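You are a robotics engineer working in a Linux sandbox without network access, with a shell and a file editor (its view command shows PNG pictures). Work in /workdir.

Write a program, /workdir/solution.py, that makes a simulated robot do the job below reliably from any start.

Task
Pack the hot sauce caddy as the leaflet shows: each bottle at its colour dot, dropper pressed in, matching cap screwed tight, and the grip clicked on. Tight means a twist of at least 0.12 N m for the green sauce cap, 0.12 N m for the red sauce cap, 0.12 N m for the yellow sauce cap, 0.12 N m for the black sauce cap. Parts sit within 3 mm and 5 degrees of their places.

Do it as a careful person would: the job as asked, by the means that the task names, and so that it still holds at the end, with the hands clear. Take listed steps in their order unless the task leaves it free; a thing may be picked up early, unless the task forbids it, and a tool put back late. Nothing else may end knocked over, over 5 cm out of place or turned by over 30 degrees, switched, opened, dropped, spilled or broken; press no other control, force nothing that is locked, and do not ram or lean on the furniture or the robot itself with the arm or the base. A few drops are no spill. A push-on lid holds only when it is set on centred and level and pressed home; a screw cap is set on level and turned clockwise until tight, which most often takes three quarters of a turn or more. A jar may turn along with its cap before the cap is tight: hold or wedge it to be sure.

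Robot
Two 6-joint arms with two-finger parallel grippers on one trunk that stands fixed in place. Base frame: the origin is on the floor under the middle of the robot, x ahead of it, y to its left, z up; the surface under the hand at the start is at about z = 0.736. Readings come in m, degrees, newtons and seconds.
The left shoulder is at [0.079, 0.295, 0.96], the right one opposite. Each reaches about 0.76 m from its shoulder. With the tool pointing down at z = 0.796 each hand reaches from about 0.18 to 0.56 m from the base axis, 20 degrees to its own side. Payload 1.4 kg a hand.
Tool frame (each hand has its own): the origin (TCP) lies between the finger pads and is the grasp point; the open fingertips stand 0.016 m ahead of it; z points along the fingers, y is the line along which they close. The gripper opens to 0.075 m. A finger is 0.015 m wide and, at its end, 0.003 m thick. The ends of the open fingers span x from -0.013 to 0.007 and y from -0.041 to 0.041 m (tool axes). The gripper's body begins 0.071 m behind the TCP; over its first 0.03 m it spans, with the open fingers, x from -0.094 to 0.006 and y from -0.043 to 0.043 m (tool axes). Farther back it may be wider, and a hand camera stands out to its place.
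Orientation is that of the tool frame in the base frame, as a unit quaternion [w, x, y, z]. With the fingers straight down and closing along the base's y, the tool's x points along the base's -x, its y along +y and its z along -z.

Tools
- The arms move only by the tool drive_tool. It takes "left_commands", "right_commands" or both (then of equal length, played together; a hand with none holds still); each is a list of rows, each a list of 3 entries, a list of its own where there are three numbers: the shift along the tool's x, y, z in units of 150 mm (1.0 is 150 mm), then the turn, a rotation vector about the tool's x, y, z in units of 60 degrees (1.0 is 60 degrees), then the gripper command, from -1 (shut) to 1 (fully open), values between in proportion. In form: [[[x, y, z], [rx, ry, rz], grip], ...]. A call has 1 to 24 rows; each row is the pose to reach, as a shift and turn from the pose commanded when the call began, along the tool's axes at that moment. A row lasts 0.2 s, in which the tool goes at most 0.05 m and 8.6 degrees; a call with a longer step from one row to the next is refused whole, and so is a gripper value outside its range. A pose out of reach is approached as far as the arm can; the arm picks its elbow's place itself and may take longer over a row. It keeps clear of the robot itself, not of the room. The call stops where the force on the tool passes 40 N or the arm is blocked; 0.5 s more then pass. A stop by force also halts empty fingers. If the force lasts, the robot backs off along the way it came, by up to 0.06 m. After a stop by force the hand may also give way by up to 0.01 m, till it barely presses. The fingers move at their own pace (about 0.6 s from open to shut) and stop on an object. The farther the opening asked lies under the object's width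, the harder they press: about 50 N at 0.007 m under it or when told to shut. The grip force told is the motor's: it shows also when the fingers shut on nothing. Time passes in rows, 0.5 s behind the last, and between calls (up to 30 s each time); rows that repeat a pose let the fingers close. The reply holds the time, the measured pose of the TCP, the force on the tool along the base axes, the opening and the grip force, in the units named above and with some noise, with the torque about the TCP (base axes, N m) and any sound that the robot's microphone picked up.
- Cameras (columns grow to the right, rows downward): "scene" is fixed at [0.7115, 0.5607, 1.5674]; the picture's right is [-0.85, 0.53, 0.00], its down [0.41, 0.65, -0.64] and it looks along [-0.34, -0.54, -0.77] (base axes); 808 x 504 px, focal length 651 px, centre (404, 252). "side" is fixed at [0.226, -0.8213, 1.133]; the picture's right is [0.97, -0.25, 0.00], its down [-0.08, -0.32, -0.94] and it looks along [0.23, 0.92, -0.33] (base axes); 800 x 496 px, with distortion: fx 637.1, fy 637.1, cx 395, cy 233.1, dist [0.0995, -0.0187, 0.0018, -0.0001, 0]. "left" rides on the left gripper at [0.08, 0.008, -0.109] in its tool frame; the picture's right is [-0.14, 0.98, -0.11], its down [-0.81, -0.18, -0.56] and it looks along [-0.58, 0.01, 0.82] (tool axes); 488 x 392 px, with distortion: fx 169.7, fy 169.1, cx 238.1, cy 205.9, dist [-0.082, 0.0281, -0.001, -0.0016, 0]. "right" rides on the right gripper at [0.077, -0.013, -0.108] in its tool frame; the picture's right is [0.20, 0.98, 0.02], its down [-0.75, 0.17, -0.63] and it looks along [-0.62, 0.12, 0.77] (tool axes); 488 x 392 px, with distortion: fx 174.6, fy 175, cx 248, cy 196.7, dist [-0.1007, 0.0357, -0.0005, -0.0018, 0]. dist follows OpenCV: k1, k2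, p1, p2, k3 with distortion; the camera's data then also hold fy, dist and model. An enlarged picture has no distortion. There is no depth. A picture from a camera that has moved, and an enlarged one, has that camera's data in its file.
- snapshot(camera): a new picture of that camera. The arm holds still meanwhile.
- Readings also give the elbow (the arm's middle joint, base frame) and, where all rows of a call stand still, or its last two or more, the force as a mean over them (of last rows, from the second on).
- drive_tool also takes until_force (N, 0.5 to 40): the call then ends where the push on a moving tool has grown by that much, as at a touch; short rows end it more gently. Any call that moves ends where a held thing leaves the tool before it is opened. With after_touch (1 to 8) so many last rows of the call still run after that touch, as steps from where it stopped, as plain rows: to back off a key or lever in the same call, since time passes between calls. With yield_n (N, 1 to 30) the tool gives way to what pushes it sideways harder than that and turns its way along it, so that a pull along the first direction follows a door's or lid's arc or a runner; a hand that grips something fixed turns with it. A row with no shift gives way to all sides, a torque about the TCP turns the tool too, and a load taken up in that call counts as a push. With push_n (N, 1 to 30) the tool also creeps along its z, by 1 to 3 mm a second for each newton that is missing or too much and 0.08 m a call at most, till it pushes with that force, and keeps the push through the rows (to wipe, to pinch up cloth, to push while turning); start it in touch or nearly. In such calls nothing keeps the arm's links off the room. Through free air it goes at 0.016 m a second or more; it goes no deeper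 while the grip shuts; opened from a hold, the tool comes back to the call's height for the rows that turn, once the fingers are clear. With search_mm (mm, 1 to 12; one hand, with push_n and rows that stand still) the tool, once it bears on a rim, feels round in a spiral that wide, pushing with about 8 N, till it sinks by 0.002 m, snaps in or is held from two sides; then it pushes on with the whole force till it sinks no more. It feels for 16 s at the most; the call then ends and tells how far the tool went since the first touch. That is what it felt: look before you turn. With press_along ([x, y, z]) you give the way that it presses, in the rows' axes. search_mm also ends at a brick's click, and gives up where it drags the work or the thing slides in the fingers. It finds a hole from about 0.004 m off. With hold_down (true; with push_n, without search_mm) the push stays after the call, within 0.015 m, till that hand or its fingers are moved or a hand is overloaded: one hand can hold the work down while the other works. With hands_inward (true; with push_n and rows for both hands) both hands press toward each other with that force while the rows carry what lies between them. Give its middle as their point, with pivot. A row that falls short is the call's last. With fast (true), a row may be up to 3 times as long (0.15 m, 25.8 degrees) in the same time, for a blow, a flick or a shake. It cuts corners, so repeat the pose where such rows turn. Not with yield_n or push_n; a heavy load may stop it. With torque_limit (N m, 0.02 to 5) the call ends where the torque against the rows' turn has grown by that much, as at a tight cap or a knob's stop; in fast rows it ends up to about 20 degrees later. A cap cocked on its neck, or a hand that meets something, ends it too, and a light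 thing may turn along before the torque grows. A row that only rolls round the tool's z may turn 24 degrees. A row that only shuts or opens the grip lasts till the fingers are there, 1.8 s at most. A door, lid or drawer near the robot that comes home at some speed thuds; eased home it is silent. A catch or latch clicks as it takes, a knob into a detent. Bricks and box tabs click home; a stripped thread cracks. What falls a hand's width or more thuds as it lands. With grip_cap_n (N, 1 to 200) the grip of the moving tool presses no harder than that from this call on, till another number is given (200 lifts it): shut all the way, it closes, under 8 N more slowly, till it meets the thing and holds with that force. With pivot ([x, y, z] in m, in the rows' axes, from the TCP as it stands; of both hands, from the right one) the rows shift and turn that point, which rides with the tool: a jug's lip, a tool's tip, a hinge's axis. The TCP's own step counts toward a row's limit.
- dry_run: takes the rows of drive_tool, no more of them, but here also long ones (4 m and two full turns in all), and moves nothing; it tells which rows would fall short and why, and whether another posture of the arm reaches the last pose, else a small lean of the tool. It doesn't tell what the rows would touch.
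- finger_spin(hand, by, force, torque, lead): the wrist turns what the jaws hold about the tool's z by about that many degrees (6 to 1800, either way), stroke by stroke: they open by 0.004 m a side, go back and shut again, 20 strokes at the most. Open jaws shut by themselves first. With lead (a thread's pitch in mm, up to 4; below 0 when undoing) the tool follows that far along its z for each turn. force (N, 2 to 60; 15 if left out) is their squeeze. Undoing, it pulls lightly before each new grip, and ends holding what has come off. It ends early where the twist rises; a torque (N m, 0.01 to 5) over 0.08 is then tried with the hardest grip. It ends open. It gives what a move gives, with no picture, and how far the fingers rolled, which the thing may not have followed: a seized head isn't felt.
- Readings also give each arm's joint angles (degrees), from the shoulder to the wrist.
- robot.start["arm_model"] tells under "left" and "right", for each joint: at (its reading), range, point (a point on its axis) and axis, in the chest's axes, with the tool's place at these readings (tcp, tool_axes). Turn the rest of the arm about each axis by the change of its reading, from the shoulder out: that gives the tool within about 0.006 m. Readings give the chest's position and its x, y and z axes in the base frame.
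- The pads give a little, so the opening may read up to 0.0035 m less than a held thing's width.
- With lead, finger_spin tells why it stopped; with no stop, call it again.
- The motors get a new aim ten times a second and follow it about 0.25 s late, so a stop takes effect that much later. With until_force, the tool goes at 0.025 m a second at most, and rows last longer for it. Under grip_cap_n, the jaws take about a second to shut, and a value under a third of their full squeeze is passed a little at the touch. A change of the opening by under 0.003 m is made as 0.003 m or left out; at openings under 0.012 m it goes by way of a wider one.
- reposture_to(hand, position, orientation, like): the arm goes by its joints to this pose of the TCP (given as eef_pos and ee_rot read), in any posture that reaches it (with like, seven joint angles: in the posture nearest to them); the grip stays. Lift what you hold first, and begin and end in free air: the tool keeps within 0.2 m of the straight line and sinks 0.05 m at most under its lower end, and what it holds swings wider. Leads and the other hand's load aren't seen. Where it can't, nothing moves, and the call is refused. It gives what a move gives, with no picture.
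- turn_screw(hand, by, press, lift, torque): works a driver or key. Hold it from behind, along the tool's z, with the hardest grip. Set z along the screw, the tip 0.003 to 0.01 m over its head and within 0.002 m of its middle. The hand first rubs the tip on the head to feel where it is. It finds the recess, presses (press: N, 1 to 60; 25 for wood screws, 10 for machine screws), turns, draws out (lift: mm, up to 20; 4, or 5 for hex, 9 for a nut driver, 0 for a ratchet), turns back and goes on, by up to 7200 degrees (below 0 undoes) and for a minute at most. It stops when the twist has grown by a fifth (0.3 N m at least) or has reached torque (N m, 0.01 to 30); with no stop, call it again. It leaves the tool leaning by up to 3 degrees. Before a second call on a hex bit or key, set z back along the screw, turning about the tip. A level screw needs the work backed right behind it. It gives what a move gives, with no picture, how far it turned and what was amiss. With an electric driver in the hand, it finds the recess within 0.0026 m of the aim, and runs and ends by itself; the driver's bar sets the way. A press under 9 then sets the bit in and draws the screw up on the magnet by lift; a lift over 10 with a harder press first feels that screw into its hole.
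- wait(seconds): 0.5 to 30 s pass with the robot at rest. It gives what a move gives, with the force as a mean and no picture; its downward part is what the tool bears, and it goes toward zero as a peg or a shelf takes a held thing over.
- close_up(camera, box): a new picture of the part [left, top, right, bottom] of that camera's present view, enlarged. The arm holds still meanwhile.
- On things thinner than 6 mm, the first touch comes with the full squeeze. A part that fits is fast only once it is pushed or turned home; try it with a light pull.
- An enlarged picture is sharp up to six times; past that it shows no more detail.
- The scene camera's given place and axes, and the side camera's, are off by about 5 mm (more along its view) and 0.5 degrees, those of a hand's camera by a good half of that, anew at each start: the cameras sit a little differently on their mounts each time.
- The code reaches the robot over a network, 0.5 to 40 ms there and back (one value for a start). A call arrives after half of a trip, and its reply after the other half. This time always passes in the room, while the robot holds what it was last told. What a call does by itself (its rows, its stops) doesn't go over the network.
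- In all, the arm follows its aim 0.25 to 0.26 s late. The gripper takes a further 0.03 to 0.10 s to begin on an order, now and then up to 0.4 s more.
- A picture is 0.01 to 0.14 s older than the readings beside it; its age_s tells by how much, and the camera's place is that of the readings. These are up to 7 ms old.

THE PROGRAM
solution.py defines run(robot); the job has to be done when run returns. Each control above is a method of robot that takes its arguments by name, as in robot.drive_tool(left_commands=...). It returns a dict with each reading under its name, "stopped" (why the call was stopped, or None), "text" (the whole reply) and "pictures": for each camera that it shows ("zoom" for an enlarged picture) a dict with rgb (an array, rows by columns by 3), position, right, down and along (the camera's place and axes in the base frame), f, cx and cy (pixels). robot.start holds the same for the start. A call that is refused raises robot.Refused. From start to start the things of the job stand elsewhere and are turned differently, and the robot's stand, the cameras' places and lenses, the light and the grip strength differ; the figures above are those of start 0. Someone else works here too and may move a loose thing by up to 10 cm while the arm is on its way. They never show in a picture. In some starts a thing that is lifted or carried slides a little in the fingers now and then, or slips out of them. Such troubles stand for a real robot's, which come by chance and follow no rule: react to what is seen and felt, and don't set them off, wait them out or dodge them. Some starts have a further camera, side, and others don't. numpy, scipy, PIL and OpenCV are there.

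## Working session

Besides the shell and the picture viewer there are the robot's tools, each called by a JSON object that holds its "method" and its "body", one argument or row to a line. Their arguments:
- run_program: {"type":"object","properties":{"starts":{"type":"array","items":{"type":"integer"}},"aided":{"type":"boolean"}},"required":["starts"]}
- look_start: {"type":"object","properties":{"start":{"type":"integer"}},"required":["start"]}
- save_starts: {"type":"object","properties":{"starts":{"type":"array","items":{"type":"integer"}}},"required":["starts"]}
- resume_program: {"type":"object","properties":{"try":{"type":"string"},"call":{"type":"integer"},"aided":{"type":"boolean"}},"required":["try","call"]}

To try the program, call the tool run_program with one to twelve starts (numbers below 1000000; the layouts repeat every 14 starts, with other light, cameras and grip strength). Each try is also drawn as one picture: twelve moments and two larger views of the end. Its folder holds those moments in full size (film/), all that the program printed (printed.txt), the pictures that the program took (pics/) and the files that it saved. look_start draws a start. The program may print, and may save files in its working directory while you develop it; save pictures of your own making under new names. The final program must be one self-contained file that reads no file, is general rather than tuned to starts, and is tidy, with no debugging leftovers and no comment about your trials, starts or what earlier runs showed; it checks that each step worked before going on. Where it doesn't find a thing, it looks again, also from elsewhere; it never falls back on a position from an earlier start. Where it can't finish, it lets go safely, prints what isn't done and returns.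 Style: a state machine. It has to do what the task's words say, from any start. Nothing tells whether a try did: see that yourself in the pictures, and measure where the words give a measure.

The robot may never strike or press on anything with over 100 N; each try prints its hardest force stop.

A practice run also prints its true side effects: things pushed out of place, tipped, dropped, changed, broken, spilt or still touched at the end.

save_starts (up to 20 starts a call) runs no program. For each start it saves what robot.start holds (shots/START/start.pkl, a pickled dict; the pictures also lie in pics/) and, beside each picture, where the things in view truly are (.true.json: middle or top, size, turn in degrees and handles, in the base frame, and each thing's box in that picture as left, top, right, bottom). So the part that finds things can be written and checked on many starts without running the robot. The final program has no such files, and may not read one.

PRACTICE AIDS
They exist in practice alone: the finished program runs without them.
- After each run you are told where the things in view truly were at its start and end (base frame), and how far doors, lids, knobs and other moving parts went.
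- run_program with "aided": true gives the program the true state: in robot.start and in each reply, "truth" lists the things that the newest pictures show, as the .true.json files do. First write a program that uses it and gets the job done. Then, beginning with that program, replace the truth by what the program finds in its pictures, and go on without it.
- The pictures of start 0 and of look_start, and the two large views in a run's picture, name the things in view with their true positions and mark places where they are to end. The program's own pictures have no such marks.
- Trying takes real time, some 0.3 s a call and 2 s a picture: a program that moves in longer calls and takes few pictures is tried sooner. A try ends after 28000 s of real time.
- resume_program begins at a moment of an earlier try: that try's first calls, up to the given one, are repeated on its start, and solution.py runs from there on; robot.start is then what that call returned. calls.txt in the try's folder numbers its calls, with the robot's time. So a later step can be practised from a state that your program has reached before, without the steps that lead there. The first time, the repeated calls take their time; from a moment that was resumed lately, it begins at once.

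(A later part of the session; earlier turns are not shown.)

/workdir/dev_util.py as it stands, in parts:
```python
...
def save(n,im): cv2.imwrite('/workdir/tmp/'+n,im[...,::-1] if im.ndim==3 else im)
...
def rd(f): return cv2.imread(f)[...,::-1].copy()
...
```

{"method": "run_program", "body": {
  "starts": [0,1,3,4,5,7,9,10,12],
  "aided": true
}}

```text
start 0: the program ran to its end; ended at 661 s after 1238 calls; force stops 0; side effects: none; picture: runs/032_start0/film.png
truly, at the start (base frame, m): sauce caddy middle [0.558, 0.03, 0.762], turned -17.0 degrees; low divider middle [0.569, -0.2, 0.767], turned 104.0 degrees; tall divider middle [0.617, -0.18, 0.829], turned 103.0 degrees; green sauce bottle middle [0.445, 0.283, 0.811], turned 23.0 degrees; red sauce bottle middle [0.43, 0.204, 0.811], turned 142.0 degrees; yellow sauce bottle middle [0.557, 0.163, 0.811], turned -61.0 degrees; black sauce bottle middle [0.575, 0.261, 0.811], turned 97.0 degrees; caddy grip middle [0.489, -0.159, 0.756], turned -138.0 degrees; dropper insert middle [0.422, -0.325, 0.744], turned -19.0 degrees; green sauce cap middle [0.352, 0.278, 0.76], turned -94.0 degrees; dropper insert middle [0.383, -0.286, 0.744], turned -66.0 degrees; red sauce cap middle [0.381, 0.375, 0.75], turned -63.0 degrees; dropper insert middle [0.552, -0.295, 0.753], turned -171.0 degrees; yellow sauce cap middle [0.368, 0.182, 0.76], turned -41.0 degrees; dropper insert middle [0.599, -0.323, 0.744], turned 120.0 degrees; black sauce cap middle [0.338, 0.138, 0.76], turned -128.0 degrees
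truly, at the end (base frame, m): sauce caddy middle [0.398, 0.013, 0.762], turned -179.0 degrees; low divider middle [0.572, -0.201, 0.767], turned 104.0 degrees; tall divider middle [0.624, -0.178, 0.828], turned 104.0 degrees; green sauce bottle middle [0.445, 0.283, 0.811], turned 23.0 degrees; red sauce bottle middle [0.43, 0.204, 0.811], turned 142.0 degrees; yellow sauce bottle middle [0.557, 0.163, 0.811], turned -61.0 degrees; black sauce bottle middle [0.575, 0.261, 0.811], turned 97.0 degrees; caddy grip middle [0.492, -0.159, 0.756], turned -137.0 degrees; dropper insert middle [0.422, -0.325, 0.744], turned -19.0 degrees; green sauce cap middle [0.352, 0.278, 0.76], turned -94.0 degrees; dropper insert middle [0.383, -0.286, 0.744], turned -66.0 degrees; red sauce cap middle [0.381, 0.375, 0.75], turned -63.0 degrees; dropper insert middle [0.555, -0.294, 0.753], turned -171.0 degrees; yellow sauce cap middle [0.368, 0.182, 0.76], turned -41.0 degrees; dropper insert middle [0.599, -0.323, 0.744], turned 120.0 degrees; black sauce cap middle [0.338, 0.138, 0.76], turned -128.0 degrees
CADDY: the caddy isn't where it was
CADDY: the caddy isn't where it was
DIVIDERS: the hand doesn't get to the low divider
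DIVIDERS: the hand doesn't get to the low divider
DIVIDERS: the hand doesn't get to the low divider
DIVIDERS: the fingers missed the low divider
DIVIDERS: the hand doesn't get to the tall divider
DIVIDERS: the fingers missed the low divider
DIVIDERS: the fingers missed the low divider
DIVIDERS: the low divider has been tried too often
Not done: green bottle, red bottle, yellow bottle, black bottle, tall divider, low divider, grip, green cap, red cap, yellow cap, black cap, dropper, dropper, dropper, dropper

start 1: the program ran to its end; ended at 443 s after 1027 calls; force stops 0; side effects: sauce handle on the floor; picture: runs/032_start1/film.png
truly, at the start (base frame, m): sauce caddy middle [0.594, -0.051, 0.766], turned -94.0 degrees; low divider middle [0.541, -0.249, 0.772], turned 77.0 degrees; tall divider middle [0.582, -0.276, 0.833], turned 76.0 degrees; green sauce bottle middle [0.49, 0.128, 0.815], turned 137.0 degrees; red sauce bottle middle [0.619, 0.187, 0.815], turned 132.0 degrees; yellow sauce bottle middle [0.468, 0.243, 0.815], turned -8.0 degrees; black sauce bottle middle [0.568, 0.28, 0.815], turned -179.0 degrees; caddy grip middle [0.475, -0.194, 0.761], turned 161.0 degrees; dropper insert middle [0.474, -0.31, 0.758], turned -35.0 degrees; green sauce cap middle [0.374, 0.137, 0.765], turned -177.0 degrees; dropper insert middle [0.608, -0.377, 0.75], turned -142.0 degrees; red sauce cap middle [0.37, 0.292, 0.765], turned -127.0 degrees; dropper insert middle [0.509, -0.399, 0.749], turned -166.0 degrees; yellow sauce cap middle [0.413, 0.105, 0.765], turned -81.0 degrees; dropper insert middle [0.38, -0.297, 0.758], turned 72.0 degrees; black sauce cap middle [0.433, 0.195, 0.765], turned 97.0 degrees
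truly, at the end (base frame, m): sauce caddy middle [0.388, -0.022, 0.766], turned 0.0 degrees; low divider middle [0.388, -0.022, 0.769], turned 90.0 degrees; tall divider middle [0.224, -0.148, 0.037], turned 64.0 degrees; green sauce bottle middle [0.49, 0.128, 0.815], turned 137.0 degrees; red sauce bottle middle [0.619, 0.187, 0.815], turned 132.0 degrees; yellow sauce bottle middle [0.468, 0.243, 0.815], turned -8.0 degrees; black sauce bottle middle [0.568, 0.28, 0.815], turned -179.0 degrees; caddy grip middle [0.475, -0.194, 0.761], turned 161.0 degrees; dropper insert middle [0.474, -0.31, 0.758], turned -35.0 degrees; green sauce cap middle [0.374, 0.137, 0.765], turned -177.0 degrees; dropper insert middle [0.608, -0.377, 0.75], turned -142.0 degrees; red sauce cap middle [0.37, 0.292, 0.765], turned -127.0 degrees; dropper insert middle [0.509, -0.399, 0.749], turned -166.0 degrees; yellow sauce cap middle [0.413, 0.105, 0.765], turned -81.0 degrees; dropper insert middle [0.38, -0.297, 0.758], turned 72.0 degrees; black sauce cap middle [0.433, 0.195, 0.765], turned 97.0 degrees
DIVIDERS: the tall divider isn't where it was
DIVIDERS: no hand can move the tall divider
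DIVIDERS: the tall divider isn't in sight
DIVIDERS: the tall divider isn't in sight
DIVIDERS: the tall divider isn't in sight
DIVIDERS: no hand can move the tall divider
DIVIDERS: no hand can move the tall divider
DIVIDERS: no hand can move the tall divider
DIVIDERS: the tall divider has been tried too often
Not done: green bottle, red bottle, yellow bottle, black bottle, tall divider, grip, green cap, red cap, yellow cap, black cap, dropper, dropper, dropper, dropper

start 3: the program ran to its end; ended at 456 s after 1129 calls; force stops 0; side effects: none; picture: runs/032_start3/film.png
truly, at the start (base frame, m): sauce caddy middle [0.524, 0.031, 0.76], turned -26.0 degrees; low divider middle [0.524, -0.172, 0.766], turned 81.0 degrees; tall divider middle [0.569, -0.164, 0.828], turned 83.0 degrees; green sauce bottle middle [0.513, 0.287, 0.81], turned 59.0 degrees; red sauce bottle middle [0.624, 0.279, 0.81], turned 135.0 degrees; yellow sauce bottle middle [0.584, 0.231, 0.81], turned 77.0 degrees; black sauce bottle middle [0.488, 0.204, 0.81], turned -177.0 degrees; caddy grip middle [0.452, -0.077, 0.755], turned 142.0 degrees; dropper insert middle [0.442, -0.253, 0.752], turned 44.0 degrees; green sauce cap middle [0.398, 0.306, 0.758], turned 20.0 degrees; dropper insert middle [0.364, -0.094, 0.742], turned 77.0 degrees; red sauce cap middle [0.483, 0.474, 0.748], turned 124.0 degrees; dropper insert middle [0.535, -0.289, 0.742], turned -43.0 degrees; yellow sauce cap middle [0.42, 0.226, 0.758], turned 83.0 degrees; dropper insert middle [0.633, -0.229, 0.742], turned 44.0 degrees; black sauce cap middle [0.413, 0.268, 0.758], turned -89.0 degrees
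truly, at the end (base frame, m): sauce caddy middle [0.399, 0.051, 0.76], turned 0.0 degrees; low divider middle [0.399, 0.052, 0.763], turned 90.0 degrees; tall divider middle [0.496, -0.059, 0.76], turned 145.0 degrees; green sauce bottle middle [0.513, 0.287, 0.81], turned 59.0 degrees; red sauce bottle middle [0.624, 0.279, 0.81], turned 135.0 degrees; yellow sauce bottle middle [0.584, 0.231, 0.81], turned 77.0 degrees; black sauce bottle middle [0.488, 0.204, 0.81], turned -177.0 degrees; caddy grip middle [0.45, -0.081, 0.755], turned 146.0 degrees; dropper insert middle [0.442, -0.253, 0.752], turned 44.0 degrees; green sauce cap middle [0.398, 0.306, 0.758], turned 20.0 degrees; dropper insert middle [0.364, -0.094, 0.742], turned 77.0 degrees; red sauce cap middle [0.483, 0.474, 0.748], turned 124.0 degrees; dropper insert middle [0.535, -0.289, 0.742], turned -43.0 degrees; yellow sauce cap middle [0.42, 0.226, 0.758], turned 83.0 degrees; dropper insert middle [0.633, -0.229, 0.742], turned 44.0 degrees; black sauce cap middle [0.413, 0.268, 0.758], turned -89.0 degrees
DIVIDERS: the tall divider isn't where it was
DIVIDERS: the tall divider isn't in sight
DIVIDERS: no hand can move the tall divider
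DIVIDERS: the tall divider isn't where it was
DIVIDERS: the tall divider isn't in sight
DIVIDERS: no hand can move the tall divider
DIVIDERS: no hand can move the tall divider
DIVIDERS: the tall divider isn't in sight
DIVIDERS: the tall divider has been tried too often
Not done: green bottle, red bottle, yellow bottle, black bottle, tall divider, grip, green cap, red cap, yellow cap, black cap, dropper, dropper, dropper, dropper

start 4: the program ran to its end; ended at 1044 s after 1232 calls; force stops 0; side effects: none; picture: runs/032_start4/film.png
truly, at the start (base frame, m): sauce caddy middle [0.509, -0.038, 0.769], turned -178.0 degrees; low divider middle [0.481, -0.27, 0.775], turned 89.0 degrees; tall divider middle [0.556, -0.272, 0.845], turned 89.0 degrees; green sauce bottle middle [0.463, 0.162, 0.823], turned 142.0 degrees; red sauce bottle middle [0.532, 0.239, 0.823], turned -12.0 degrees; yellow sauce bottle middle [0.553, 0.172, 0.823], turned 111.0 degrees; black sauce bottle middle [0.41, 0.23, 0.823], turned 75.0 degrees; caddy grip middle [0.417, -0.257, 0.763], turned 114.0 degrees; dropper insert middle [0.522, -0.279, 0.759], turned 6.0 degrees; green sauce cap middle [0.351, 0.104, 0.765], turned -83.0 degrees; dropper insert middle [0.323, -0.268, 0.759], turned 117.0 degrees; red sauce cap middle [0.298, 0.329, 0.755], turned 18.0 degrees; dropper insert middle [0.379, -0.339, 0.759], turned 161.0 degrees; yellow sauce cap middle [0.295, 0.093, 0.755], turned 39.0 degrees; dropper insert middle [0.431, -0.161, 0.759], turned 145.0 degrees; black sauce cap middle [0.339, 0.18, 0.765], turned 150.0 degrees
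truly, at the end (base frame, m): sauce caddy middle [0.387, -0.03, 0.769], turned 180.0 degrees; low divider middle [0.387, -0.03, 0.772], turned 90.0 degrees; tall divider middle [0.386, -0.031, 0.841], turned 180.0 degrees; green sauce bottle middle [0.421, -0.001, 0.821], turned 50.0 degrees; red sauce bottle middle [0.354, -0.001, 0.821], turned -87.0 degrees; yellow sauce bottle middle [0.419, -0.059, 0.821], turned 64.0 degrees; black sauce bottle middle [0.354, -0.06, 0.821], turned -45.0 degrees; caddy grip middle [0.417, -0.257, 0.763], turned 114.0 degrees; dropper insert middle [0.354, -0.06, 0.898], turned 13.0 degrees; green sauce cap middle [0.351, 0.104, 0.765], turned -83.0 degrees; dropper insert middle [0.419, -0.059, 0.898], turned 61.0 degrees; red sauce cap middle [0.298, 0.329, 0.755], turned 18.0 degrees; dropper insert middle [0.354, -0.001, 0.898], turned -177.0 degrees; yellow sauce cap middle [0.294, 0.098, 0.755], turned 33.0 degrees; dropper insert middle [0.421, -0.001, 0.898], turned 173.0 degrees; black sauce cap middle [0.339, 0.18, 0.765], turned 150.0 degrees
CAPS: the hand doesn't get to the yellow cap
CAPS: the hand doesn't get to the yellow cap
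CAPS: the hand doesn't get to the yellow cap
CAPS: the hand doesn't get to the yellow cap
CAPS: the hand doesn't get to the yellow cap
RECOVER: row 1 steps farther than a row can; nothing moved
CAPS: the hand doesn't get to the yellow cap
CAPS: the hand doesn't get to the yellow cap
CAPS: the yellow cap has been tried too often
Not done: grip, green cap, red cap, yellow cap, black cap

start 5: the program ran to its end; ended at 689 s after 1019 calls; force stops 0; side effects: none; picture: runs/032_start5/film.png
truly, at the start (base frame, m): sauce caddy middle [0.528, 0.037, 0.775], turned -79.0 degrees; low divider middle [0.516, -0.196, 0.78], turned 98.0 degrees; tall divider middle [0.567, -0.186, 0.849], turned 105.0 degrees; green sauce bottle middle [0.658, 0.291, 0.829], turned -67.0 degrees; red sauce bottle middle [0.581, 0.171, 0.829], turned 149.0 degrees; yellow sauce bottle middle [0.67, 0.166, 0.829], turned -131.0 degrees; black sauce bottle middle [0.528, 0.265, 0.829], turned 100.0 degrees; caddy grip middle [0.45, -0.224, 0.769], turned -115.0 degrees; dropper insert middle [0.561, -0.096, 0.765], turned 110.0 degrees; green sauce cap middle [0.358, 0.242, 0.76], turned -93.0 degrees; dropper insert middle [0.49, -0.34, 0.755], turned -64.0 degrees; red sauce cap middle [0.444, 0.432, 0.762], turned 7.0 degrees; dropper insert middle [0.487, -0.277, 0.765], turned -160.0 degrees; yellow sauce cap middle [0.455, 0.217, 0.772], turned -51.0 degrees; dropper insert middle [0.356, -0.258, 0.765], turned -99.0 degrees; black sauce cap middle [0.398, 0.281, 0.772], turned -123.0 degrees
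truly, at the end (base frame, m): sauce caddy middle [0.361, -0.017, 0.775], turned -19.0 degrees; low divider middle [0.361, -0.016, 0.777], turned -109.0 degrees; tall divider middle [0.36, -0.017, 0.846], turned 161.0 degrees; green sauce bottle middle [0.658, 0.291, 0.829], turned -67.0 degrees; red sauce bottle middle [0.492, 0.403, 0.818], turned -177.0 degrees; yellow sauce bottle middle [0.67, 0.166, 0.829], turned -131.0 degrees; black sauce bottle middle [0.4, -0.001, 0.826], turned 76.0 degrees; caddy grip middle [0.451, -0.224, 0.769], turned -115.0 degrees; dropper insert middle [0.561, -0.096, 0.765], turned 110.0 degrees; green sauce cap middle [0.358, 0.242, 0.76], turned -93.0 degrees; dropper insert middle [0.49, -0.34, 0.755], turned -64.0 degrees; red sauce cap middle [0.444, 0.432, 0.762], turned 7.0 degrees; dropper insert middle [0.487, -0.277, 0.765], turned -160.0 degrees; yellow sauce cap middle [0.455, 0.217, 0.772], turned -51.0 degrees; dropper insert middle [0.356, -0.258, 0.765], turned -99.0 degrees; black sauce cap middle [0.398, 0.281, 0.772], turned -123.0 degrees
DIVIDERS: the low divider is stuck on its way in
BOTTLES: the caddy isn't where it was
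BOTTLES: the caddy isn't where it was
BOTTLES: the caddy isn't where it was
BOTTLES: the caddy isn't where it was
BOTTLES: the caddy isn't where it was
BOTTLES: the caddy isn't where it was
BOTTLES: the caddy isn't where it was
BOTTLES: the red bottle has been tried too often
Not done: green bottle, red bottle, yellow bottle, grip, green cap, red cap, yellow cap, black cap, dropper, dropper, dropper, dropper

start 7: the program ran to its end; ended at 2144 s after 2298 calls; force stops 0; side effects: none; picture: runs/032_start7/film.png
truly, at the start (base frame, m): sauce caddy middle [0.487, -0.014, 0.777], turned 140.0 degrees; low divider middle [0.504, -0.229, 0.783], turned 94.0 degrees; tall divider middle [0.575, -0.224, 0.849], turned 94.0 degrees; green sauce bottle middle [0.446, 0.288, 0.829], turned 132.0 degrees; red sauce bottle middle [0.469, 0.149, 0.829], turned 14.0 degrees; yellow sauce bottle middle [0.684, 0.357, 0.769], turned -83.0 degrees; black sauce bottle middle [0.587, 0.204, 0.829], turned 88.0 degrees; caddy grip middle [0.428, -0.177, 0.772], turned 42.0 degrees; dropper insert middle [0.367, -0.163, 0.771], turned -134.0 degrees; green sauce cap middle [0.383, 0.126, 0.774], turned -92.0 degrees; dropper insert middle [0.445, -0.331, 0.768], turned -32.0 degrees; red sauce cap middle [0.402, 0.415, 0.765], turned 40.0 degrees; dropper insert middle [0.543, -0.325, 0.768], turned 31.0 degrees; yellow sauce cap middle [0.353, 0.196, 0.774], turned 7.0 degrees; dropper insert middle [0.362, -0.239, 0.768], turned -174.0 degrees; black sauce cap middle [0.328, 0.233, 0.774], turned -90.0 degrees
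truly, at the end (base frame, m): sauce caddy middle [0.385, -0.006, 0.777], turned -179.0 degrees; low divider middle [0.385, -0.006, 0.78], turned 91.0 degrees; tall divider middle [0.385, -0.006, 0.846], turned -179.0 degrees; green sauce bottle middle [0.416, 0.023, 0.826], turned -162.0 degrees; red sauce bottle middle [0.353, 0.02, 0.826], turned -33.0 degrees; yellow sauce bottle middle [0.416, -0.033, 0.826], turned -53.0 degrees; black sauce bottle middle [0.354, -0.034, 0.826], turned 110.0 degrees; caddy grip middle [0.385, -0.006, 0.935], turned 1.0 degrees; dropper insert middle [0.416, -0.033, 0.899], turned -155.0 degrees; green sauce cap middle [0.416, 0.023, 0.897], turned 139.0 degrees; dropper insert middle [0.353, 0.02, 0.899], turned 25.0 degrees; red sauce cap middle [0.353, 0.02, 0.897], turned -171.0 degrees; dropper insert middle [0.416, 0.023, 0.899], turned 73.0 degrees; yellow sauce cap middle [0.416, -0.033, 0.897], turned -177.0 degrees; dropper insert middle [0.354, -0.034, 0.899], turned 81.0 degrees; black sauce cap middle [0.354, -0.034, 0.897], turned 76.0 degrees
GRIP: the grip can't be lined up
The caddy is packed.

start 9: the program ran to its end; ended at 1461 s after 1624 calls; force stops 0; side effects: none; picture: runs/032_start9/film.png
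truly, at the start (base frame, m): sauce caddy middle [0.535, 0.013, 0.768], turned -17.0 degrees; low divider middle [0.503, -0.206, 0.773], turned 73.0 degrees; tall divider middle [0.574, -0.228, 0.842], turned 73.0 degrees; green sauce bottle middle [0.505, 0.201, 0.822], turned -142.0 degrees; red sauce bottle middle [0.583, 0.171, 0.822], turned -83.0 degrees; yellow sauce bottle middle [0.478, 0.303, 0.822], turned 110.0 degrees; black sauce bottle middle [0.582, 0.288, 0.822], turned 107.0 degrees; caddy grip middle [0.409, -0.189, 0.762], turned 47.0 degrees; dropper insert middle [0.4, -0.129, 0.758], turned -67.0 degrees; green sauce cap middle [0.407, 0.236, 0.765], turned -98.0 degrees; dropper insert middle [0.618, -0.203, 0.758], turned -54.0 degrees; red sauce cap middle [0.402, 0.411, 0.754], turned 162.0 degrees; dropper insert middle [0.451, -0.288, 0.758], turned 136.0 degrees; yellow sauce cap middle [0.372, 0.192, 0.765], turned 94.0 degrees; dropper insert middle [0.365, -0.258, 0.758], turned 92.0 degrees; black sauce cap middle [0.393, 0.308, 0.765], turned -153.0 degrees
truly, at the end (base frame, m): sauce caddy middle [0.386, 0.052, 0.768], turned -1.0 degrees; low divider middle [0.386, 0.052, 0.77], turned 89.0 degrees; tall divider middle [0.386, 0.052, 0.839], turned -1.0 degrees; green sauce bottle middle [0.354, 0.024, 0.819], turned 126.0 degrees; red sauce bottle middle [0.418, 0.021, 0.819], turned -130.0 degrees; yellow sauce bottle middle [0.354, 0.08, 0.819], turned 33.0 degrees; black sauce bottle middle [0.418, 0.081, 0.819], turned 2.0 degrees; caddy grip middle [0.409, -0.189, 0.762], turned 47.0 degrees; dropper insert middle [0.354, 0.08, 0.895], turned 3.0 degrees; green sauce cap middle [0.407, 0.236, 0.765], turned -98.0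 degrees; red sauce cap middle [0.418, 0.021, 0.898], turned 73.0 degrees; dropper insert middle [0.418, 0.021, 0.895], turned 165.0 degrees; yellow sauce cap middle [0.354, 0.08, 0.892], turned 137.0 degrees; dropper insert middle [0.354, 0.024, 0.895], turned 128.0 degrees; black sauce cap middle [0.418, 0.081, 0.892], turned -33.0 degrees; bottle board middle [0.487, 0.258, 0.744], turned -95.0 degrees
DROPPERS: the dropper isn't where it was
TIGHTEN: the hands can't get at the red cap
TIGHTEN: the hands can't get at the red cap
TIGHTEN: the hands can't get at the red cap
TIGHTEN: the hands can't get at the red cap
TIGHTEN: the hands can't get at the red cap
TIGHTEN: the hands can't get at the red cap
TIGHTEN: the red cap has been tried too often
Not done: grip, green cap, red cap (not tight)

start 10: the program ran to its end; ended at 479 s after 901 calls; force stops 0; side effects: none; picture: runs/032_start10/film.png
truly, at the start (base frame, m): sauce caddy middle [0.512, 0.14, 0.774], turned 168.0 degrees; low divider middle [0.564, -0.069, 0.78], turned 110.0 degrees; tall divider middle [0.63, -0.045, 0.844], turned 110.0 degrees; green sauce bottle middle [0.568, 0.345, 0.826], turned 142.0 degrees; red sauce bottle middle [0.567, 0.424, 0.826], turned 114.0 degrees; yellow sauce bottle middle [0.456, 0.439, 0.826], turned -75.0 degrees; black sauce bottle middle [0.472, 0.321, 0.826], turned -104.0 degrees; caddy grip middle [0.481, -0.112, 0.769], turned -57.0 degrees; dropper insert middle [0.435, -0.059, 0.766], turned -170.0 degrees; green sauce cap middle [0.341, 0.333, 0.772], turned 126.0 degrees; dropper insert middle [0.532, -0.082, 0.765], turned 69.0 degrees; red sauce cap middle [0.36, 0.553, 0.762], turned 36.0 degrees; dropper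 insert middle [0.387, -0.023, 0.765], turned -25.0 degrees; yellow sauce cap middle [0.362, 0.297, 0.772], turned 19.0 degrees; black sauce cap middle [0.393, 0.407, 0.772], turned 157.0 degrees; bottle board middle [0.471, 0.4, 0.752], turned -85.0 degrees
truly, at the end (base frame, m): sauce caddy middle [0.389, 0.103, 0.774], turned 180.0 degrees; low divider middle [0.389, 0.104, 0.777], turned 90.0 degrees; tall divider middle [0.63, -0.045, 0.844], turned 110.0 degrees; green sauce bottle middle [0.568, 0.345, 0.826], turned 142.0 degrees; red sauce bottle middle [0.567, 0.424, 0.826], turned 114.0 degrees; yellow sauce bottle middle [0.456, 0.439, 0.826], turned -75.0 degrees; black sauce bottle middle [0.472, 0.321, 0.826], turned -104.0 degrees; caddy grip middle [0.481, -0.112, 0.769], turned -57.0 degrees; dropper insert middle [0.435, -0.059, 0.766], turned -170.0 degrees; green sauce cap middle [0.341, 0.333, 0.772], turned 126.0 degrees; dropper insert middle [0.532, -0.082, 0.765], turned 69.0 degrees; red sauce cap middle [0.36, 0.553, 0.762], turned 36.0 degrees; dropper insert middle [0.387, -0.023, 0.765], turned -25.0 degrees; yellow sauce cap middle [0.362, 0.297, 0.772], turned 19.0 degrees; black sauce cap middle [0.393, 0.407, 0.772], turned 157.0 degrees; bottle board middle [0.471, 0.4, 0.752], turned -85.0 degrees
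DIVIDERS: the fingers missed the tall divider
DIVIDERS: the fingers missed the tall divider
DIVIDERS: the fingers missed the tall divider
DIVIDERS: the fingers missed the tall divider
DIVIDERS: the fingers missed the tall divider
DIVIDERS: the fingers missed the tall divider
DIVIDERS: the fingers missed the tall divider
DIVIDERS: the tall divider has been tried too often
Not done: green bottle, red bottle, yellow bottle, black bottle, tall divider, grip, green cap, red cap, yellow cap, black cap, dropper, dropper, dropper, dropper

start 12: the program ran to its end; ended at 2012 s after 2332 calls; force stops 0; side effects: none; picture: runs/032_start12/film.png
truly, at the start (base frame, m): sauce caddy middle [0.424, -0.056, 0.756], turned -91.0 degrees; low divider middle [0.461, -0.317, 0.761], turned 73.0 degrees; tall divider middle [0.538, -0.343, 0.821], turned 75.0 degrees; green sauce bottle middle [0.658, 0.145, 0.748], turned 88.0 degrees; red sauce bottle middle [0.439, 0.137, 0.804], turned 7.0 degrees; yellow sauce bottle middle [0.438, 0.208, 0.804], turned 3.0 degrees; black sauce bottle middle [0.512, 0.195, 0.804], turned 24.0 degrees; caddy grip middle [0.401, -0.29, 0.751], turned 89.0 degrees; dropper insert middle [0.372, -0.358, 0.748], turned 99.0 degrees; green sauce cap middle [0.347, 0.205, 0.754], turned -158.0 degrees; dropper insert middle [0.495, -0.412, 0.748], turned -5.0 degrees; red sauce cap middle [0.436, 0.316, 0.744], turned 53.0 degrees; dropper insert middle [0.543, -0.248, 0.748], turned -24.0 degrees; yellow sauce cap middle [0.318, 0.071, 0.754], turned -148.0 degrees; dropper insert middle [0.331, -0.415, 0.739], turned -90.0 degrees; black sauce cap middle [0.351, 0.146, 0.754], turned 10.0 degrees
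truly, at the end (base frame, m): sauce caddy middle [0.387, -0.024, 0.756], turned 1.0 degrees; low divider middle [0.387, -0.024, 0.758], turned 91.0 degrees; tall divider middle [0.387, -0.024, 0.818], turned 1.0 degrees; green sauce bottle middle [0.358, -0.051, 0.801], turned -25.0 degrees; red sauce bottle middle [0.416, -0.047, 0.801], turned 80.0 degrees; yellow sauce bottle middle [0.358, 0.0, 0.801], turned -43.0 degrees; black sauce bottle middle [0.416, 0.004, 0.801], turned -64.0 degrees; caddy grip middle [0.387, -0.024, 0.9], turned 1.0 degrees; dropper insert middle [0.416, -0.047, 0.867], turned 92.0 degrees; green sauce cap middle [0.358, -0.051, 0.865], turned -157.0 degrees; dropper insert middle [0.416, 0.004, 0.867], turned 59.0 degrees; red sauce cap middle [0.416, -0.047, 0.865], turned 73.0 degrees; dropper insert middle [0.358, 0.0, 0.867], turned -44.0 degrees; yellow sauce cap middle [0.358, 0.0, 0.865], turned -40.0 degrees; dropper insert middle [0.358, -0.051, 0.867], turned -93.0 degrees; black sauce cap middle [0.416, 0.004, 0.865], turned 104.0 degrees
TIGHTEN: the hand doesn't get to the green bottle
The caddy is packed.
```

```bash
cd /workdir; for s in 7 12; do grep STATE runs/032_start$s/log.txt | tail -1; done; ./L 032_start7 1950 2300 170 | awk '/stroke/{n++; if(n%3)next}1' | tail -48; python - <<'E'
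from dev_util import *
i=rd('/workdir/runs/032_start7/film.png'); print(i.shape); save('a.png',i[-int(i.shape[0]*.42):])
E
```

```text
[2259] STATE GRIP t 2135 cpu 118 mb 516
[2295] STATE GRIP t 2003 cpu 114 mb 486
[1962] grasp red bottle [358.0 22.6 828.3] yaw -178.9 tilt 0.4 | true [354.0 22.0 826.0] yaw -28.0 tilt 0 miss 0.9 gap 27.5 of 28.7
[2011] stroke [-0.0 -0.0 -0.6] t[0.1 0.1] force 20 twist 0.04 idle 0.04 gap 27.4 [1.8 1.5 7.0] true [354.0 22.0 902.0] yaw 138.0 tilt 0 true [354.0 22.0 826.0] yaw -28.0 
[2044] stroke [-0.0 -0.0 -2.3] t[0.1 0.2] force 20 twist 0.01 idle 0.04 gap 27.5 [2.4 2.5 6.3] true [354.0 21.0 901.0] yaw -55.0 tilt 0 true [354.0 22.0 826.0] yaw -29.0 
[2079] stroke [-0.0 -0.0 -3.9] t[0.1 0.2] force 20 twist 0.03 idle 0.04 gap 27.5 [2.2 2.9 6.4] true [354.0 21.0 899.0] yaw 111.0 tilt 0 true [354.0 21.0 827.0] yaw -29.0 
[2108] stroke [-0.0 -0.0 -5.5] t[0.1 0.2] force 28 twist 0.02 idle 0.04 gap 27.4 [1.6 2.2 5.8] true [354.0 21.0 898.0] yaw -82.0 tilt 0 true [354.0 21.0 826.0] yaw -29.0 
[2154] judge red bottle True [0.1 0.9 0.3] t[0.2 0.2]
[2154] STATE BOTTLES t 2037 cpu 114 mb 516
[2154] fetch grip direct 1.8 plan 1.8 right [-1.2 0.0 21.2] slant 10 goal [389.9 -5.2 919.4] 0
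[2163] grasp grip [431.6 -175.9 773.2] yaw 42.3 tilt 0.7 | true [428.0 -177.0 772.0] yaw 42.0 tilt 0 miss 0.8 gap 21.4 of 21.8
[2167] held grip [432.8 -175.7 796.2] yaw 42.1 tilt 0.5 | true [429.0 -177.0 795.0] yaw 42.0 tilt 0 [-0.3 0.1 0.1] [-0.2 0.1 0.2]
[2176] line_up 6.89 grip [394.4 -3.4 964.1] yaw 1.2 tilt 0.5 | true [389.0 -4.0 964.0] yaw 1.0 tilt 1 || tall divider [389.4 -5.5 846.8] yaw -178.9 tilt 0.3 | true [385.0
[2190] line_up 0.48 grip [390.3 -4.9 949.6] yaw 1.0 tilt 1.2 | true [385.0 -5.0 949.0] yaw 1.0 tilt 1 || tall divider [389.5 -5.6 846.7] yaw -178.9 tilt 0.3 | true [385.0
[2202] TROUBLE GRIP the grip can't be lined up
[2202] STATE RECOVER t 2078 cpu 116 mb 516
[2209] STATE SURVEY t 2091 cpu 116 mb 516
[2211] STATE CADDY t 2098 cpu 117 mb 516
[2222] line_up 6.17 grip [388.8 -7.5 963.6] yaw 1.3 tilt 1.1 | true [384.0 -8.0 963.0] yaw 1.0 tilt 1 || tall divider [389.5 -5.7 846.7] yaw -178.9 tilt 0.3 | true [385.0
[2237] line_up 0.44 grip [390.4 -5.2 949.8] yaw 1.1 tilt 0.1 | true [385.0 -6.0 949.0] yaw 1.0 tilt 0 || tall divider [389.5 -5.7 846.7] yaw -178.9 tilt 0.3 | true [385.0
[2240] peck 0 [-0.2 -0.0 9.3] t[-0.9 -0.6] y-0.1 of 16.1 [-3.3 -3.0 -1.8]
[2241] press 3 [-0.2 -0.0 9.3] t[-0.9 -0.6] y-0.1 [-1.2 -0.7 0.2] []
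[2242] press 6 [0.3 0.4 5.6] t[-1.2 -0.9] y-0.1 [-1.0 -0.6 1.4] []
[2243] press 9 [-0.1 0.1 4.9] t[-1.2 -0.8] y-0.1 [-0.4 0.1 4.9] []
[2244] press 12 [-0.5 -0.5 3.9] t[-1.1 -0.7] y0.0 [-0.9 0.0 10.1] []
[2245] press 15 [-0.6 -0.6 3.5] t[-1.1 -0.7] y0.0 [-1.1 -0.1 11.4] []
[2246] press 18 [-0.6 -0.6 2.6] t[-1.2 -0.7] y0.0 [-0.9 0.3 15.2] []
[2247] TEXT heard: snap
[2247] press 21 [-0.5 -0.6 0.9] t[-1.2 -0.8] y0.0 [-0.7 1.0 20.1] ['snap']
[2247] down [-0.5 -0.6 0.9] t[-1.2 -0.8] y0.0 [-0.7 1.0 20.1]
[2259] inserted [-0.1 -0.1 4.7] t[-0.1 -0.1] y-0.2 grip [390.0 -5.4 935.8] yaw 1.0 tilt 0.4 | true [385.0 -6.0 935.0] yaw 1.0 tilt 0 || tall divider [389.5 -5.8 846.7] ya
[2259] judge grip True [-0.1 -0.1 4.7] t[-0.1 -0.1] y-0.2
[2259] STATE GRIP t 2135 cpu 118 mb 516
[2269] judge tall divider True [-0.5 0.5 -0.4] t[0.0 0.0] y0.1
[2281] judge green bottle True [-1.1 -0.4 0.0] t[0.1 0.0]
[2286] judge red bottle True [0.1 1.1 0.0] t[0.1 0.1]
[2290] judge yellow bottle True [0.2 1.0 -0.1] t[0.1 0.1]
[2298] judge black bottle True [0.9 -0.2 -0.3] t[-0.1 -0.2]
(1000, 1280, 3)
```

View /workdir/tmp/a.png

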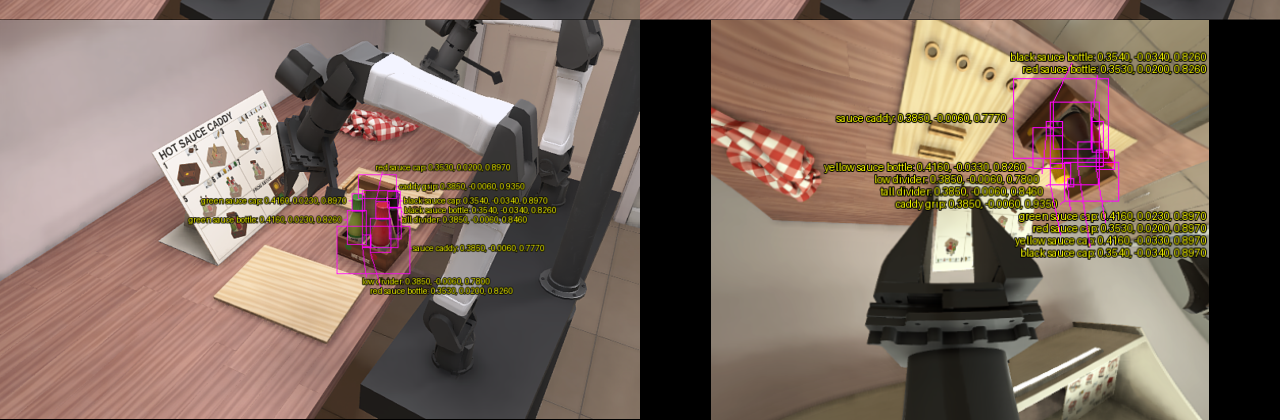

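```bash
cd /workdir && grep "inserted.*grip" runs/032_start12/log.txt | cut -c1-60; ./L 032_start0 95 330 200 -f | grep -v "candidate\|found\|fit .* \(bottle\|cap\)\|fit dropper\|fit grip" | head -50
```

```text
[2295] inserted [-0.0 -0.1  4.2] t[ 0.1 -0.1] y-0.3 grip [39
[96] MISSING red cap [378.7 432.8 775.1] yaw 0.0 tilt 0.0 | true [381.0 375.0 750.0] yaw -63.0 tilt 0
[108] MISSING yellow cap [375.2 258.3 762.6] yaw 0.0 tilt 0.0 | true [352.0 278.0 760.0] yaw -94.0 tilt 0
[114] rival 0.15 > 0.00
[114] MISSING board [0.0 0.0 752.8] yaw 0.0 tilt 0.0
[118] rival 0.38 > 0.37
[125] rival 0.33 > 0.00
[128] rival 0.28 > 0.00
[132] MISSING dropper [373.7 -296.2 756.4] yaw 0.0 tilt 0.0 | true [383.0 -286.0 744.0] yaw -66.0 tilt 0
[140] rival 0.26 > 0.24
[140] rival 0.37 > 0.26
[140] MISSING dropper [418.7 -284.2 766.4] yaw 180.0 tilt 180.0 | true [383.0 -286.0 744.0] yaw -66.0 tilt 0
[148] STATE SURVEY t 9 cpu 38 mb 512
[154] fit caddy x2 13 #108 le 0.70/0.6 d6.3 #109 ri !0.24/1.0 d2.2 #110 sc !0.30/1.0 d2.5 #111 si 0.68/1.0 d3.3
[174] fit tall divider x2 15 #126 le 0.94/0.8 d2.0 #127 ri !0.11/0.6 d1.0 #128 sc 0.92/0.8 d0.3 #129 si !0.32/0.8 d2.7
[178] fit low divider x2 4 #130 le 0.92/0.7 d0.7 #131 ri !0.35/0.7 d0.4 #132 sc 0.94/0.8 d0.1 #133 si !0.23/0.6 d0.8
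[250] rival 0.16 > 0.00
[250] rival 0.28 > 0.16
[250] MISSING dropper [673.7 -569.2 758.6] yaw 160.0 tilt 122.0 | true [599.0 -323.0 744.0] yaw 120.0 tilt 0
[254] STATE CADDY t 57 cpu 55 mb 512
[254] berth 2.3 [390.0 0.0 742.3] 0.0
[261] fit caddy x2 0 #179 le !0.32/0.9 d0.1 #180 ri !0.13/0.7 d0.0 #181 sc !0.31/0.9 d0.1 #182 si 0.65/0.9 d0.4
[265] grasp caddy [544.5 32.1 768.4] yaw 73.5 tilt 0.0 | true [559.0 32.0 762.0] yaw -17.0 tilt 0 miss 0.7 gap 7.3 of 7.6
[270] fit caddy x2 0 #183 le !0.29/0.8 d0.0 #184 ri !0.20/0.5 d0.0 #185 sc !0.32/0.9 d0.0 #186 si !0.42/0.7 d0.0
[274] rival 0.18 > 0.00
[274] fit caddy x2 3 #187 le !0.37/0.8 d2.6 #188 ri !0.13/0.5 d3.7 #189 sc !0.34/0.8 d3.6 #190 si 0.70/0.7 d4.0
[274] held caddy [545.3 33.1 784.6] yaw 73.6 tilt 2.4 | true [559.0 32.0 778.0] yaw -17.0 tilt 0 [1.9 -0.1 -0.8] [0.6 0.4 0.3]
[279] fit caddy x2 0 #191 le !0.31/0.9 d0.0 #192 ri !0.07/0.5 d0.0 #193 sc !0.34/0.9 d0.0 #194 si !0.25/0.9 d0.0
[283] fit caddy x2 0 #195 le !0.35/0.9 d0.0 #196 ri !0.11/0.5 d0.0 #197 sc !0.32/0.9 d0.0 #198 si !0.28/0.9 d0.0
[295] fit caddy x2 0 #199 le !0.24/1.0 d0.0 #200 ri !0.07/0.5 d0.0 #201 sc !0.25/1.0 d0.0 #202 si !0.44/1.0 d0.0
[299] fit caddy x2 0 #203 le !0.25/1.0 d0.0 #204 ri !0.08/0.5 d0.0 #205 sc !0.29/1.0 d0.0 #206 si !0.48/1.0 d0.0
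[299] TROUBLE CADDY the caddy isn't where it was
[299] STATE RECOVER t 123 cpu 68 mb 512
[310] STATE SURVEY t 143 cpu 68 mb 512
[316] fit caddy x2 8 #207 le 0.70/0.5 d14.3 #208 sc !0.35/1.0 d11.6 #209 si !0.30/1.0 d11.5
```

```bash
cd /workdir && ./L 032_start0 0 66 200 -f | head -14; for s in 1 3 4 5 7 9 10 12; do grep -m1 "fit caddy" runs/032_start$s/log.txt | cut -c1-140; done;  ./L 032_start5 150 620 170 | grep -v "found\|peck\|line_up\|judge\|press" | head -50
```

```text
[0] STATE SURVEY t 0 cpu 0 mb 96
[3] fit other x2 3 #1 le 0.98/1.0 d5.0
[6] fit other x2 7 #2 ri 1.00/1.0 d5.8
[40] candidate caddy 0.25 [551.6 27.2 740.4]
[44] fit caddy x2 14 #3 le 0.76/0.7 d30.0 #4 ri !0.37/1.0 d12.3 #5 sc !0.29/1.0 d12.3 #6 si 0.73/1.0 d5.4
[44] found caddy [541.9 34.6 767.1] yaw 73.5 tilt 0.0 | true [558.0 30.0 762.0] yaw -17.0 tilt 0
[44] candidate green bottle 0.21 [441.8 273.6 742.5]
[48] fit green bottle x2 46 #7 le 0.97/1.0 d5.3 #8 ri 0.94/1.0 d72.7 #9 sc 0.94/1.0 d1.3 #10 si !0.31/1.0 d18.1
[48] found green bottle [441.8 271.9 810.9] yaw 178.6 tilt 1.3 | true [445.0 283.0 811.0] yaw 23.0 tilt 0
[48] candidate red bottle 0.22 [425.2 191.1 737.9]
[52] fit red bottle x2 4 #11 le 0.93/0.9 d4.6 #12 ri !0.23/1.0 d4.8 #13 sc 0.93/1.0 d4.1 #14 si !0.29/1.0 d3.9
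[52] found red bottle [426.4 191.3 809.8] yaw 178.7 tilt 1.3 | true [430.0 204.0 811.0] yaw 142.0 tilt 0
[52] candidate yellow bottle 0.21 [542.4 155.9 750.0]
[56] fit yellow bottle x2 28 #15 le 0.93/0.9 d16.3 #16 ri !0.29/0.8 d17.4 #17 sc 0.95/1.0 d17.2 #18 si !0.18/0.6 d16.6
[41]   fit caddy x2 6 #3 le 0.94/1.0 d22.5 #4 ri 0.97/0.9 d22.5 #5 sc 0.98/1.0 d29.3 #6 si 0.98/1.0 d28.9
[42]   fit caddy x2 7 #3 le 0.95/1.0 d16.3 #4 ri 0.96/0.7 d47.6 #5 sc 0.96/1.0 d26.3 #6 si 0.90/1.0 d25.4
[41]   fit caddy x2 20 #3 le 0.98/1.0 d30.7 #4 ri 0.97/1.0 d6.3 #5 sc 0.96/1.0 d20.8 #6 si 0.98/1.0 d21.8
[44]   fit caddy x2 12 #3 le 0.92/0.8 d37.9 #4 ri 0.96/1.0 d46.1 #5 sc 0.98/1.0 d30.7 #6 si 0.97/1.0 d37.7
[40]   fit caddy x2 7 #3 le 0.96/1.0 d16.6 #4 ri 0.94/1.0 d18.5 #5 sc 0.98/1.0 d21.8 #6 si 0.96/1.0 d28.0
[42]   fit caddy x2 11 #3 le 0.95/1.0 d19.7 #4 ri 0.95/1.0 d32.4 #5 sc 0.98/1.0 d12.2 #6 si 0.83/1.0 d5.2
[41]   fit caddy x2 17 #3 le 0.95/1.0 d22.4 #4 ri 0.96/1.0 d47.8 #5 sc 0.99/1.0 d30.6 #6 si 0.95/1.0 d23.8
[42]   fit caddy x2 7 #3 le 0.94/1.0 d12.3 #4 ri 0.96/1.0 d21.0 #5 sc 0.99/1.0 d25.5 #6 si 0.99/1.0 d16.8
[152] grasp low divider [514.1 -191.0 780.7] yaw 97.7 tilt 0.2 | true [516.0 -196.0 781.0] yaw 98.0 tilt 0 miss 0.9 gap 5.5 of 6.2
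[156] held low divider [513.3 -193.4 801.1] yaw 97.6 tilt 0.4 | true [514.0 -196.0 801.0] yaw 98.0 tilt 1 [-0.5 -0.1 0.0] [-2.6 0.5 1.7]
[205] down [0.8 -1.3 43.9] t[0.3 -1.2] y-0.0 [1.3 1.6 8.6]
[205] TROUBLE DIVIDERS the low divider is stuck on its way in
[205] STATE RECOVER t 124 cpu 29 mb 531
[213] STATE SURVEY t 139 cpu 29 mb 531
[271] STATE CADDY t 146 cpu 34 mb 531
[326] down [-0.2 -1.3 -3.9] t[-0.0 0.1] y-0.0 [1.9 2.1 7.3]
[338] inserted [-0.0 0.3 -0.9] t[0.1 0.2] y0.1 low divider [389.1 6.0 775.6] yaw -90.7 tilt 0.5 | true [391.0 2.0 777.0] yaw -91.0 tilt 0 || caddy [388.7 6.0 773.8] yaw 1
[338] STATE DIVIDERS t 201 cpu 38 mb 531
[338] fetch tall divider direct 1.2 plan 1.2 right [0.0 3.0 176.7] slant 20 goal [388.6 6.0 752.4] 0
[347] grasp tall divider [566.9 -183.6 845.6] yaw 104.5 tilt 0.6 | true [568.0 -187.0 849.0] yaw 105.0 tilt 0 miss 0.6 gap 51.9 of 52.3
[352] held tall divider [564.2 -184.2 868.2] yaw 104.5 tilt 0.9 | true [565.0 -187.0 871.0] yaw 105.0 tilt 0 [-0.1 0.2 -0.1] [2.9 0.0 -1.2]
[396] down [1.2 1.0 -2.2] t[-0.1 -0.2] y-0.0 [1.0 0.8 4.6]
[408] inserted [-0.2 -0.7 -0.5] t[-0.2 0.1] y0.2 tall divider [389.5 6.8 844.0] yaw 179.4 tilt 0.7 | true [390.0 2.0 846.0] yaw 179.0 tilt 0 || caddy [388.4 6.3 773.1] ya
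[408] STATE DIVIDERS t 251 cpu 42 mb 531
[408] fetch black bottle direct 1.3 plan 1.3 left [0.1 0.5 140.8] slant 0 goal [420.8 34.8 751.3] 0
[422] grasp black bottle [527.4 269.7 825.1] yaw 0.3 tilt 0.6 | true [529.0 265.0 829.0] yaw 100.0 tilt 1 miss 0.5 gap 23.0 of 23.6
[427] held black bottle [528.1 269.4 839.2] yaw 0.0 tilt 0.9 | true [528.0 265.0 843.0] yaw 100.0 tilt 1 [-0.7 -0.0 -0.0] [-0.8 1.4 -0.3]
[497] down [-0.3 -1.0 -0.7] t[0.0 0.0] [0.2 0.0 -0.8]
[508] inserted [-0.1 -0.7 -0.5] t[-0.2 0.3] black bottle [421.8 35.5 823.9] yaw -0.5 tilt 0.7 | true [423.0 31.0 826.0] yaw 99.0 tilt 0 || caddy [388.5 6.5 773.5] yaw 179
[508] STATE BOTTLES t 338 cpu 45 mb 531
[508] fetch red bottle direct 1.7 plan 1.7 left [2.8 -0.8 140.8] slant 20 goal [420.1 -23.0 751.9] 1
[521] grasp red bottle [581.0 175.6 824.9] yaw -179.4 tilt 0.7 | true [580.0 171.0 829.0] yaw 149.0 tilt 1 miss 0.9 gap 22.6 of 23.6
[526] held red bottle [580.5 176.7 838.6] yaw -179.6 tilt 0.7 | true [581.0 172.0 843.0] yaw 149.0 tilt 1 [-0.5 0.4 0.2] [4.9 1.4 0.7]
[535] TROUBLE BOTTLES the caddy isn't where it was
[535] STATE RECOVER t 358 cpu 46 mb 531
[543] STATE SURVEY t 375 cpu 46 mb 531
[580] STATE CADDY t 383 cpu 49 mb 531
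[591] TROUBLE BOTTLES the caddy isn't where it was
[591] STATE RECOVER t 398 cpu 50 mb 531
[616] put down red bottle [495.3 406.5 815.1] yaw -146.7 tilt 0.7 | true [495.0 402.0 818.0] yaw -178.0 tilt 0
[617] STATE SURVEY t 425 cpu 52 mb 531
```

```bash
cd /workdir && ./L 032_start5 530 592 150 -f | grep -i "caddy" ; echo; ./L 032_start5 156 205 150 | cut -c1-100; for s in 1 3; do echo; n=$(grep -m1 "make way" runs/032_start$s/log.txt | sed 's/\[\([0-9]*\).*/\1/'); ./L 032_start$s $n $((n+150)) 190 | grep -i "tall\|TEXT" | head -9; done; echo; ./L 032_start10 300 900 190 | grep "grasp\|fetch" | head -6
```

```text
[531] fit caddy x2 0 #283 ri !0.16/0.6 d0.0 #284 sc !0.19/0.6 d0.0 #285 si !0.06/0.6 d0.0
[535] fit caddy x2 0 #286 ri !0.19/0.6 d0.0 #287 sc !0.24/0.6 d0.0 #288 si !0.07/0.6 d0.0
[535] TROUBLE BOTTLES the caddy isn't where it was
[580] STATE CADDY t 383 cpu 49 mb 531
[587] fit caddy x2 0 #324 ri !0.19/0.6 d0.0 #325 sc !0.23/0.6 d0.0 #326 si !0.09/0.6 d0.0
[591] fit caddy x2 0 #327 ri !0.18/0.6 d0.0 #328 sc !0.23/0.6 d0.0 #329 si !0.10/0.6 d0.0
[591] TROUBLE BOTTLES the caddy isn't where it was

[156] held low divider [513.3 -193.4 801.1] yaw 97.6 tilt 0.4 | true [514.0 -196.0 801.0] yaw 98.0 t
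[166] line_up 12.14 low divider [390.7 4.7 851.6] yaw -90.6 tilt 1.4 | true [391.0 0.0 851.0] yaw -9
[179] line_up 1.02 low divider [388.1 10.2 830.9] yaw -90.8 tilt 0.3 | true [389.0 6.0 830.0] yaw -9
[189] line_up 0.59 low divider [388.6 10.3 832.2] yaw -90.7 tilt 0.4 | true [389.0 6.0 831.0] yaw -9
[202] peck 0 [0.7 -1.4 46.6] t[-0.2 0.3] y-0.0 of 49.8 [-1.5 -2.0 1.0]
[205] press 8 [0.8 -1.3 43.9] t[0.3 -1.2] y-0.0 [1.3 1.6 8.6] []
[205] down [0.8 -1.3 43.9] t[0.3 -1.2] y-0.0 [1.3 1.6 8.6]
[205] TROUBLE DIVIDERS the low divider is stuck on its way in
[205] STATE RECOVER t 124 cpu 29 mb 531

[142] make way tall divider 3.827149617783709
[154] grasp tall divider [584.4 -273.6 832.3] yaw 76.2 tilt 0.1 | true [582.0 -274.0 833.0] yaw 76.0 tilt 0 miss 0.6 gap 46.2 of 46.6
[159] held tall divider [585.7 -271.7 855.8] yaw 75.9 tilt 0.2 | true [583.0 -274.0 856.0] yaw 76.0 tilt 0 [0.4 0.2 -0.0] [1.4 -0.4 0.2]
[170] TEXT heard: thud
[180] TROUBLE DIVIDERS the tall divider isn't where it was

[136] make way tall divider 4.099935131356385
[145] grasp tall divider [570.7 -166.6 829.3] yaw 83.4 tilt 0.1 | true [569.0 -164.0 828.0] yaw 83.0 tilt 0 miss 0.2 gap 47.1 of 47.6
[150] held tall divider [569.4 -166.8 833.4] yaw 82.9 tilt 0.5 | true [568.0 -164.0 831.0] yaw 83.0 tilt 0 [0.2 -0.7 0.3] [8.6 -0.3 15.6]
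[170] TROUBLE DIVIDERS the tall divider isn't where it was

[300] fetch tall divider direct 1.6 plan 1.6 right [0.0 5.8 165.6] slant 38 goal [390.8 104.4 755.7] 0
[312] grasp tall divider [630.9 -44.1 845.6] yaw 109.7 tilt 0.0 | true [630.0 -45.0 844.0] yaw 110.0 tilt 0 miss 0.8 gap 0.0 of 49.3
[416] fetch tall divider direct 1.6 plan 1.6 right [0.0 5.8 165.5] slant 38 goal [390.9 104.4 755.9] 0
[431] grasp tall divider [630.8 -43.9 845.4] yaw 109.8 tilt 0.1 | true [630.0 -45.0 844.0] yaw 110.0 tilt 0 miss 2.4 gap 0.0 of 49.2
[522] fetch tall divider direct 1.6 plan 1.6 right [0.0 5.8 165.5] slant 38 goal [390.8 104.6 755.9] 0
[535] grasp tall divider [630.8 -43.7 845.5] yaw 109.7 tilt 0.1 | true [630.0 -45.0 844.0] yaw 110.0 tilt 0 miss 0.2 gap 0.0 of 49.2
```

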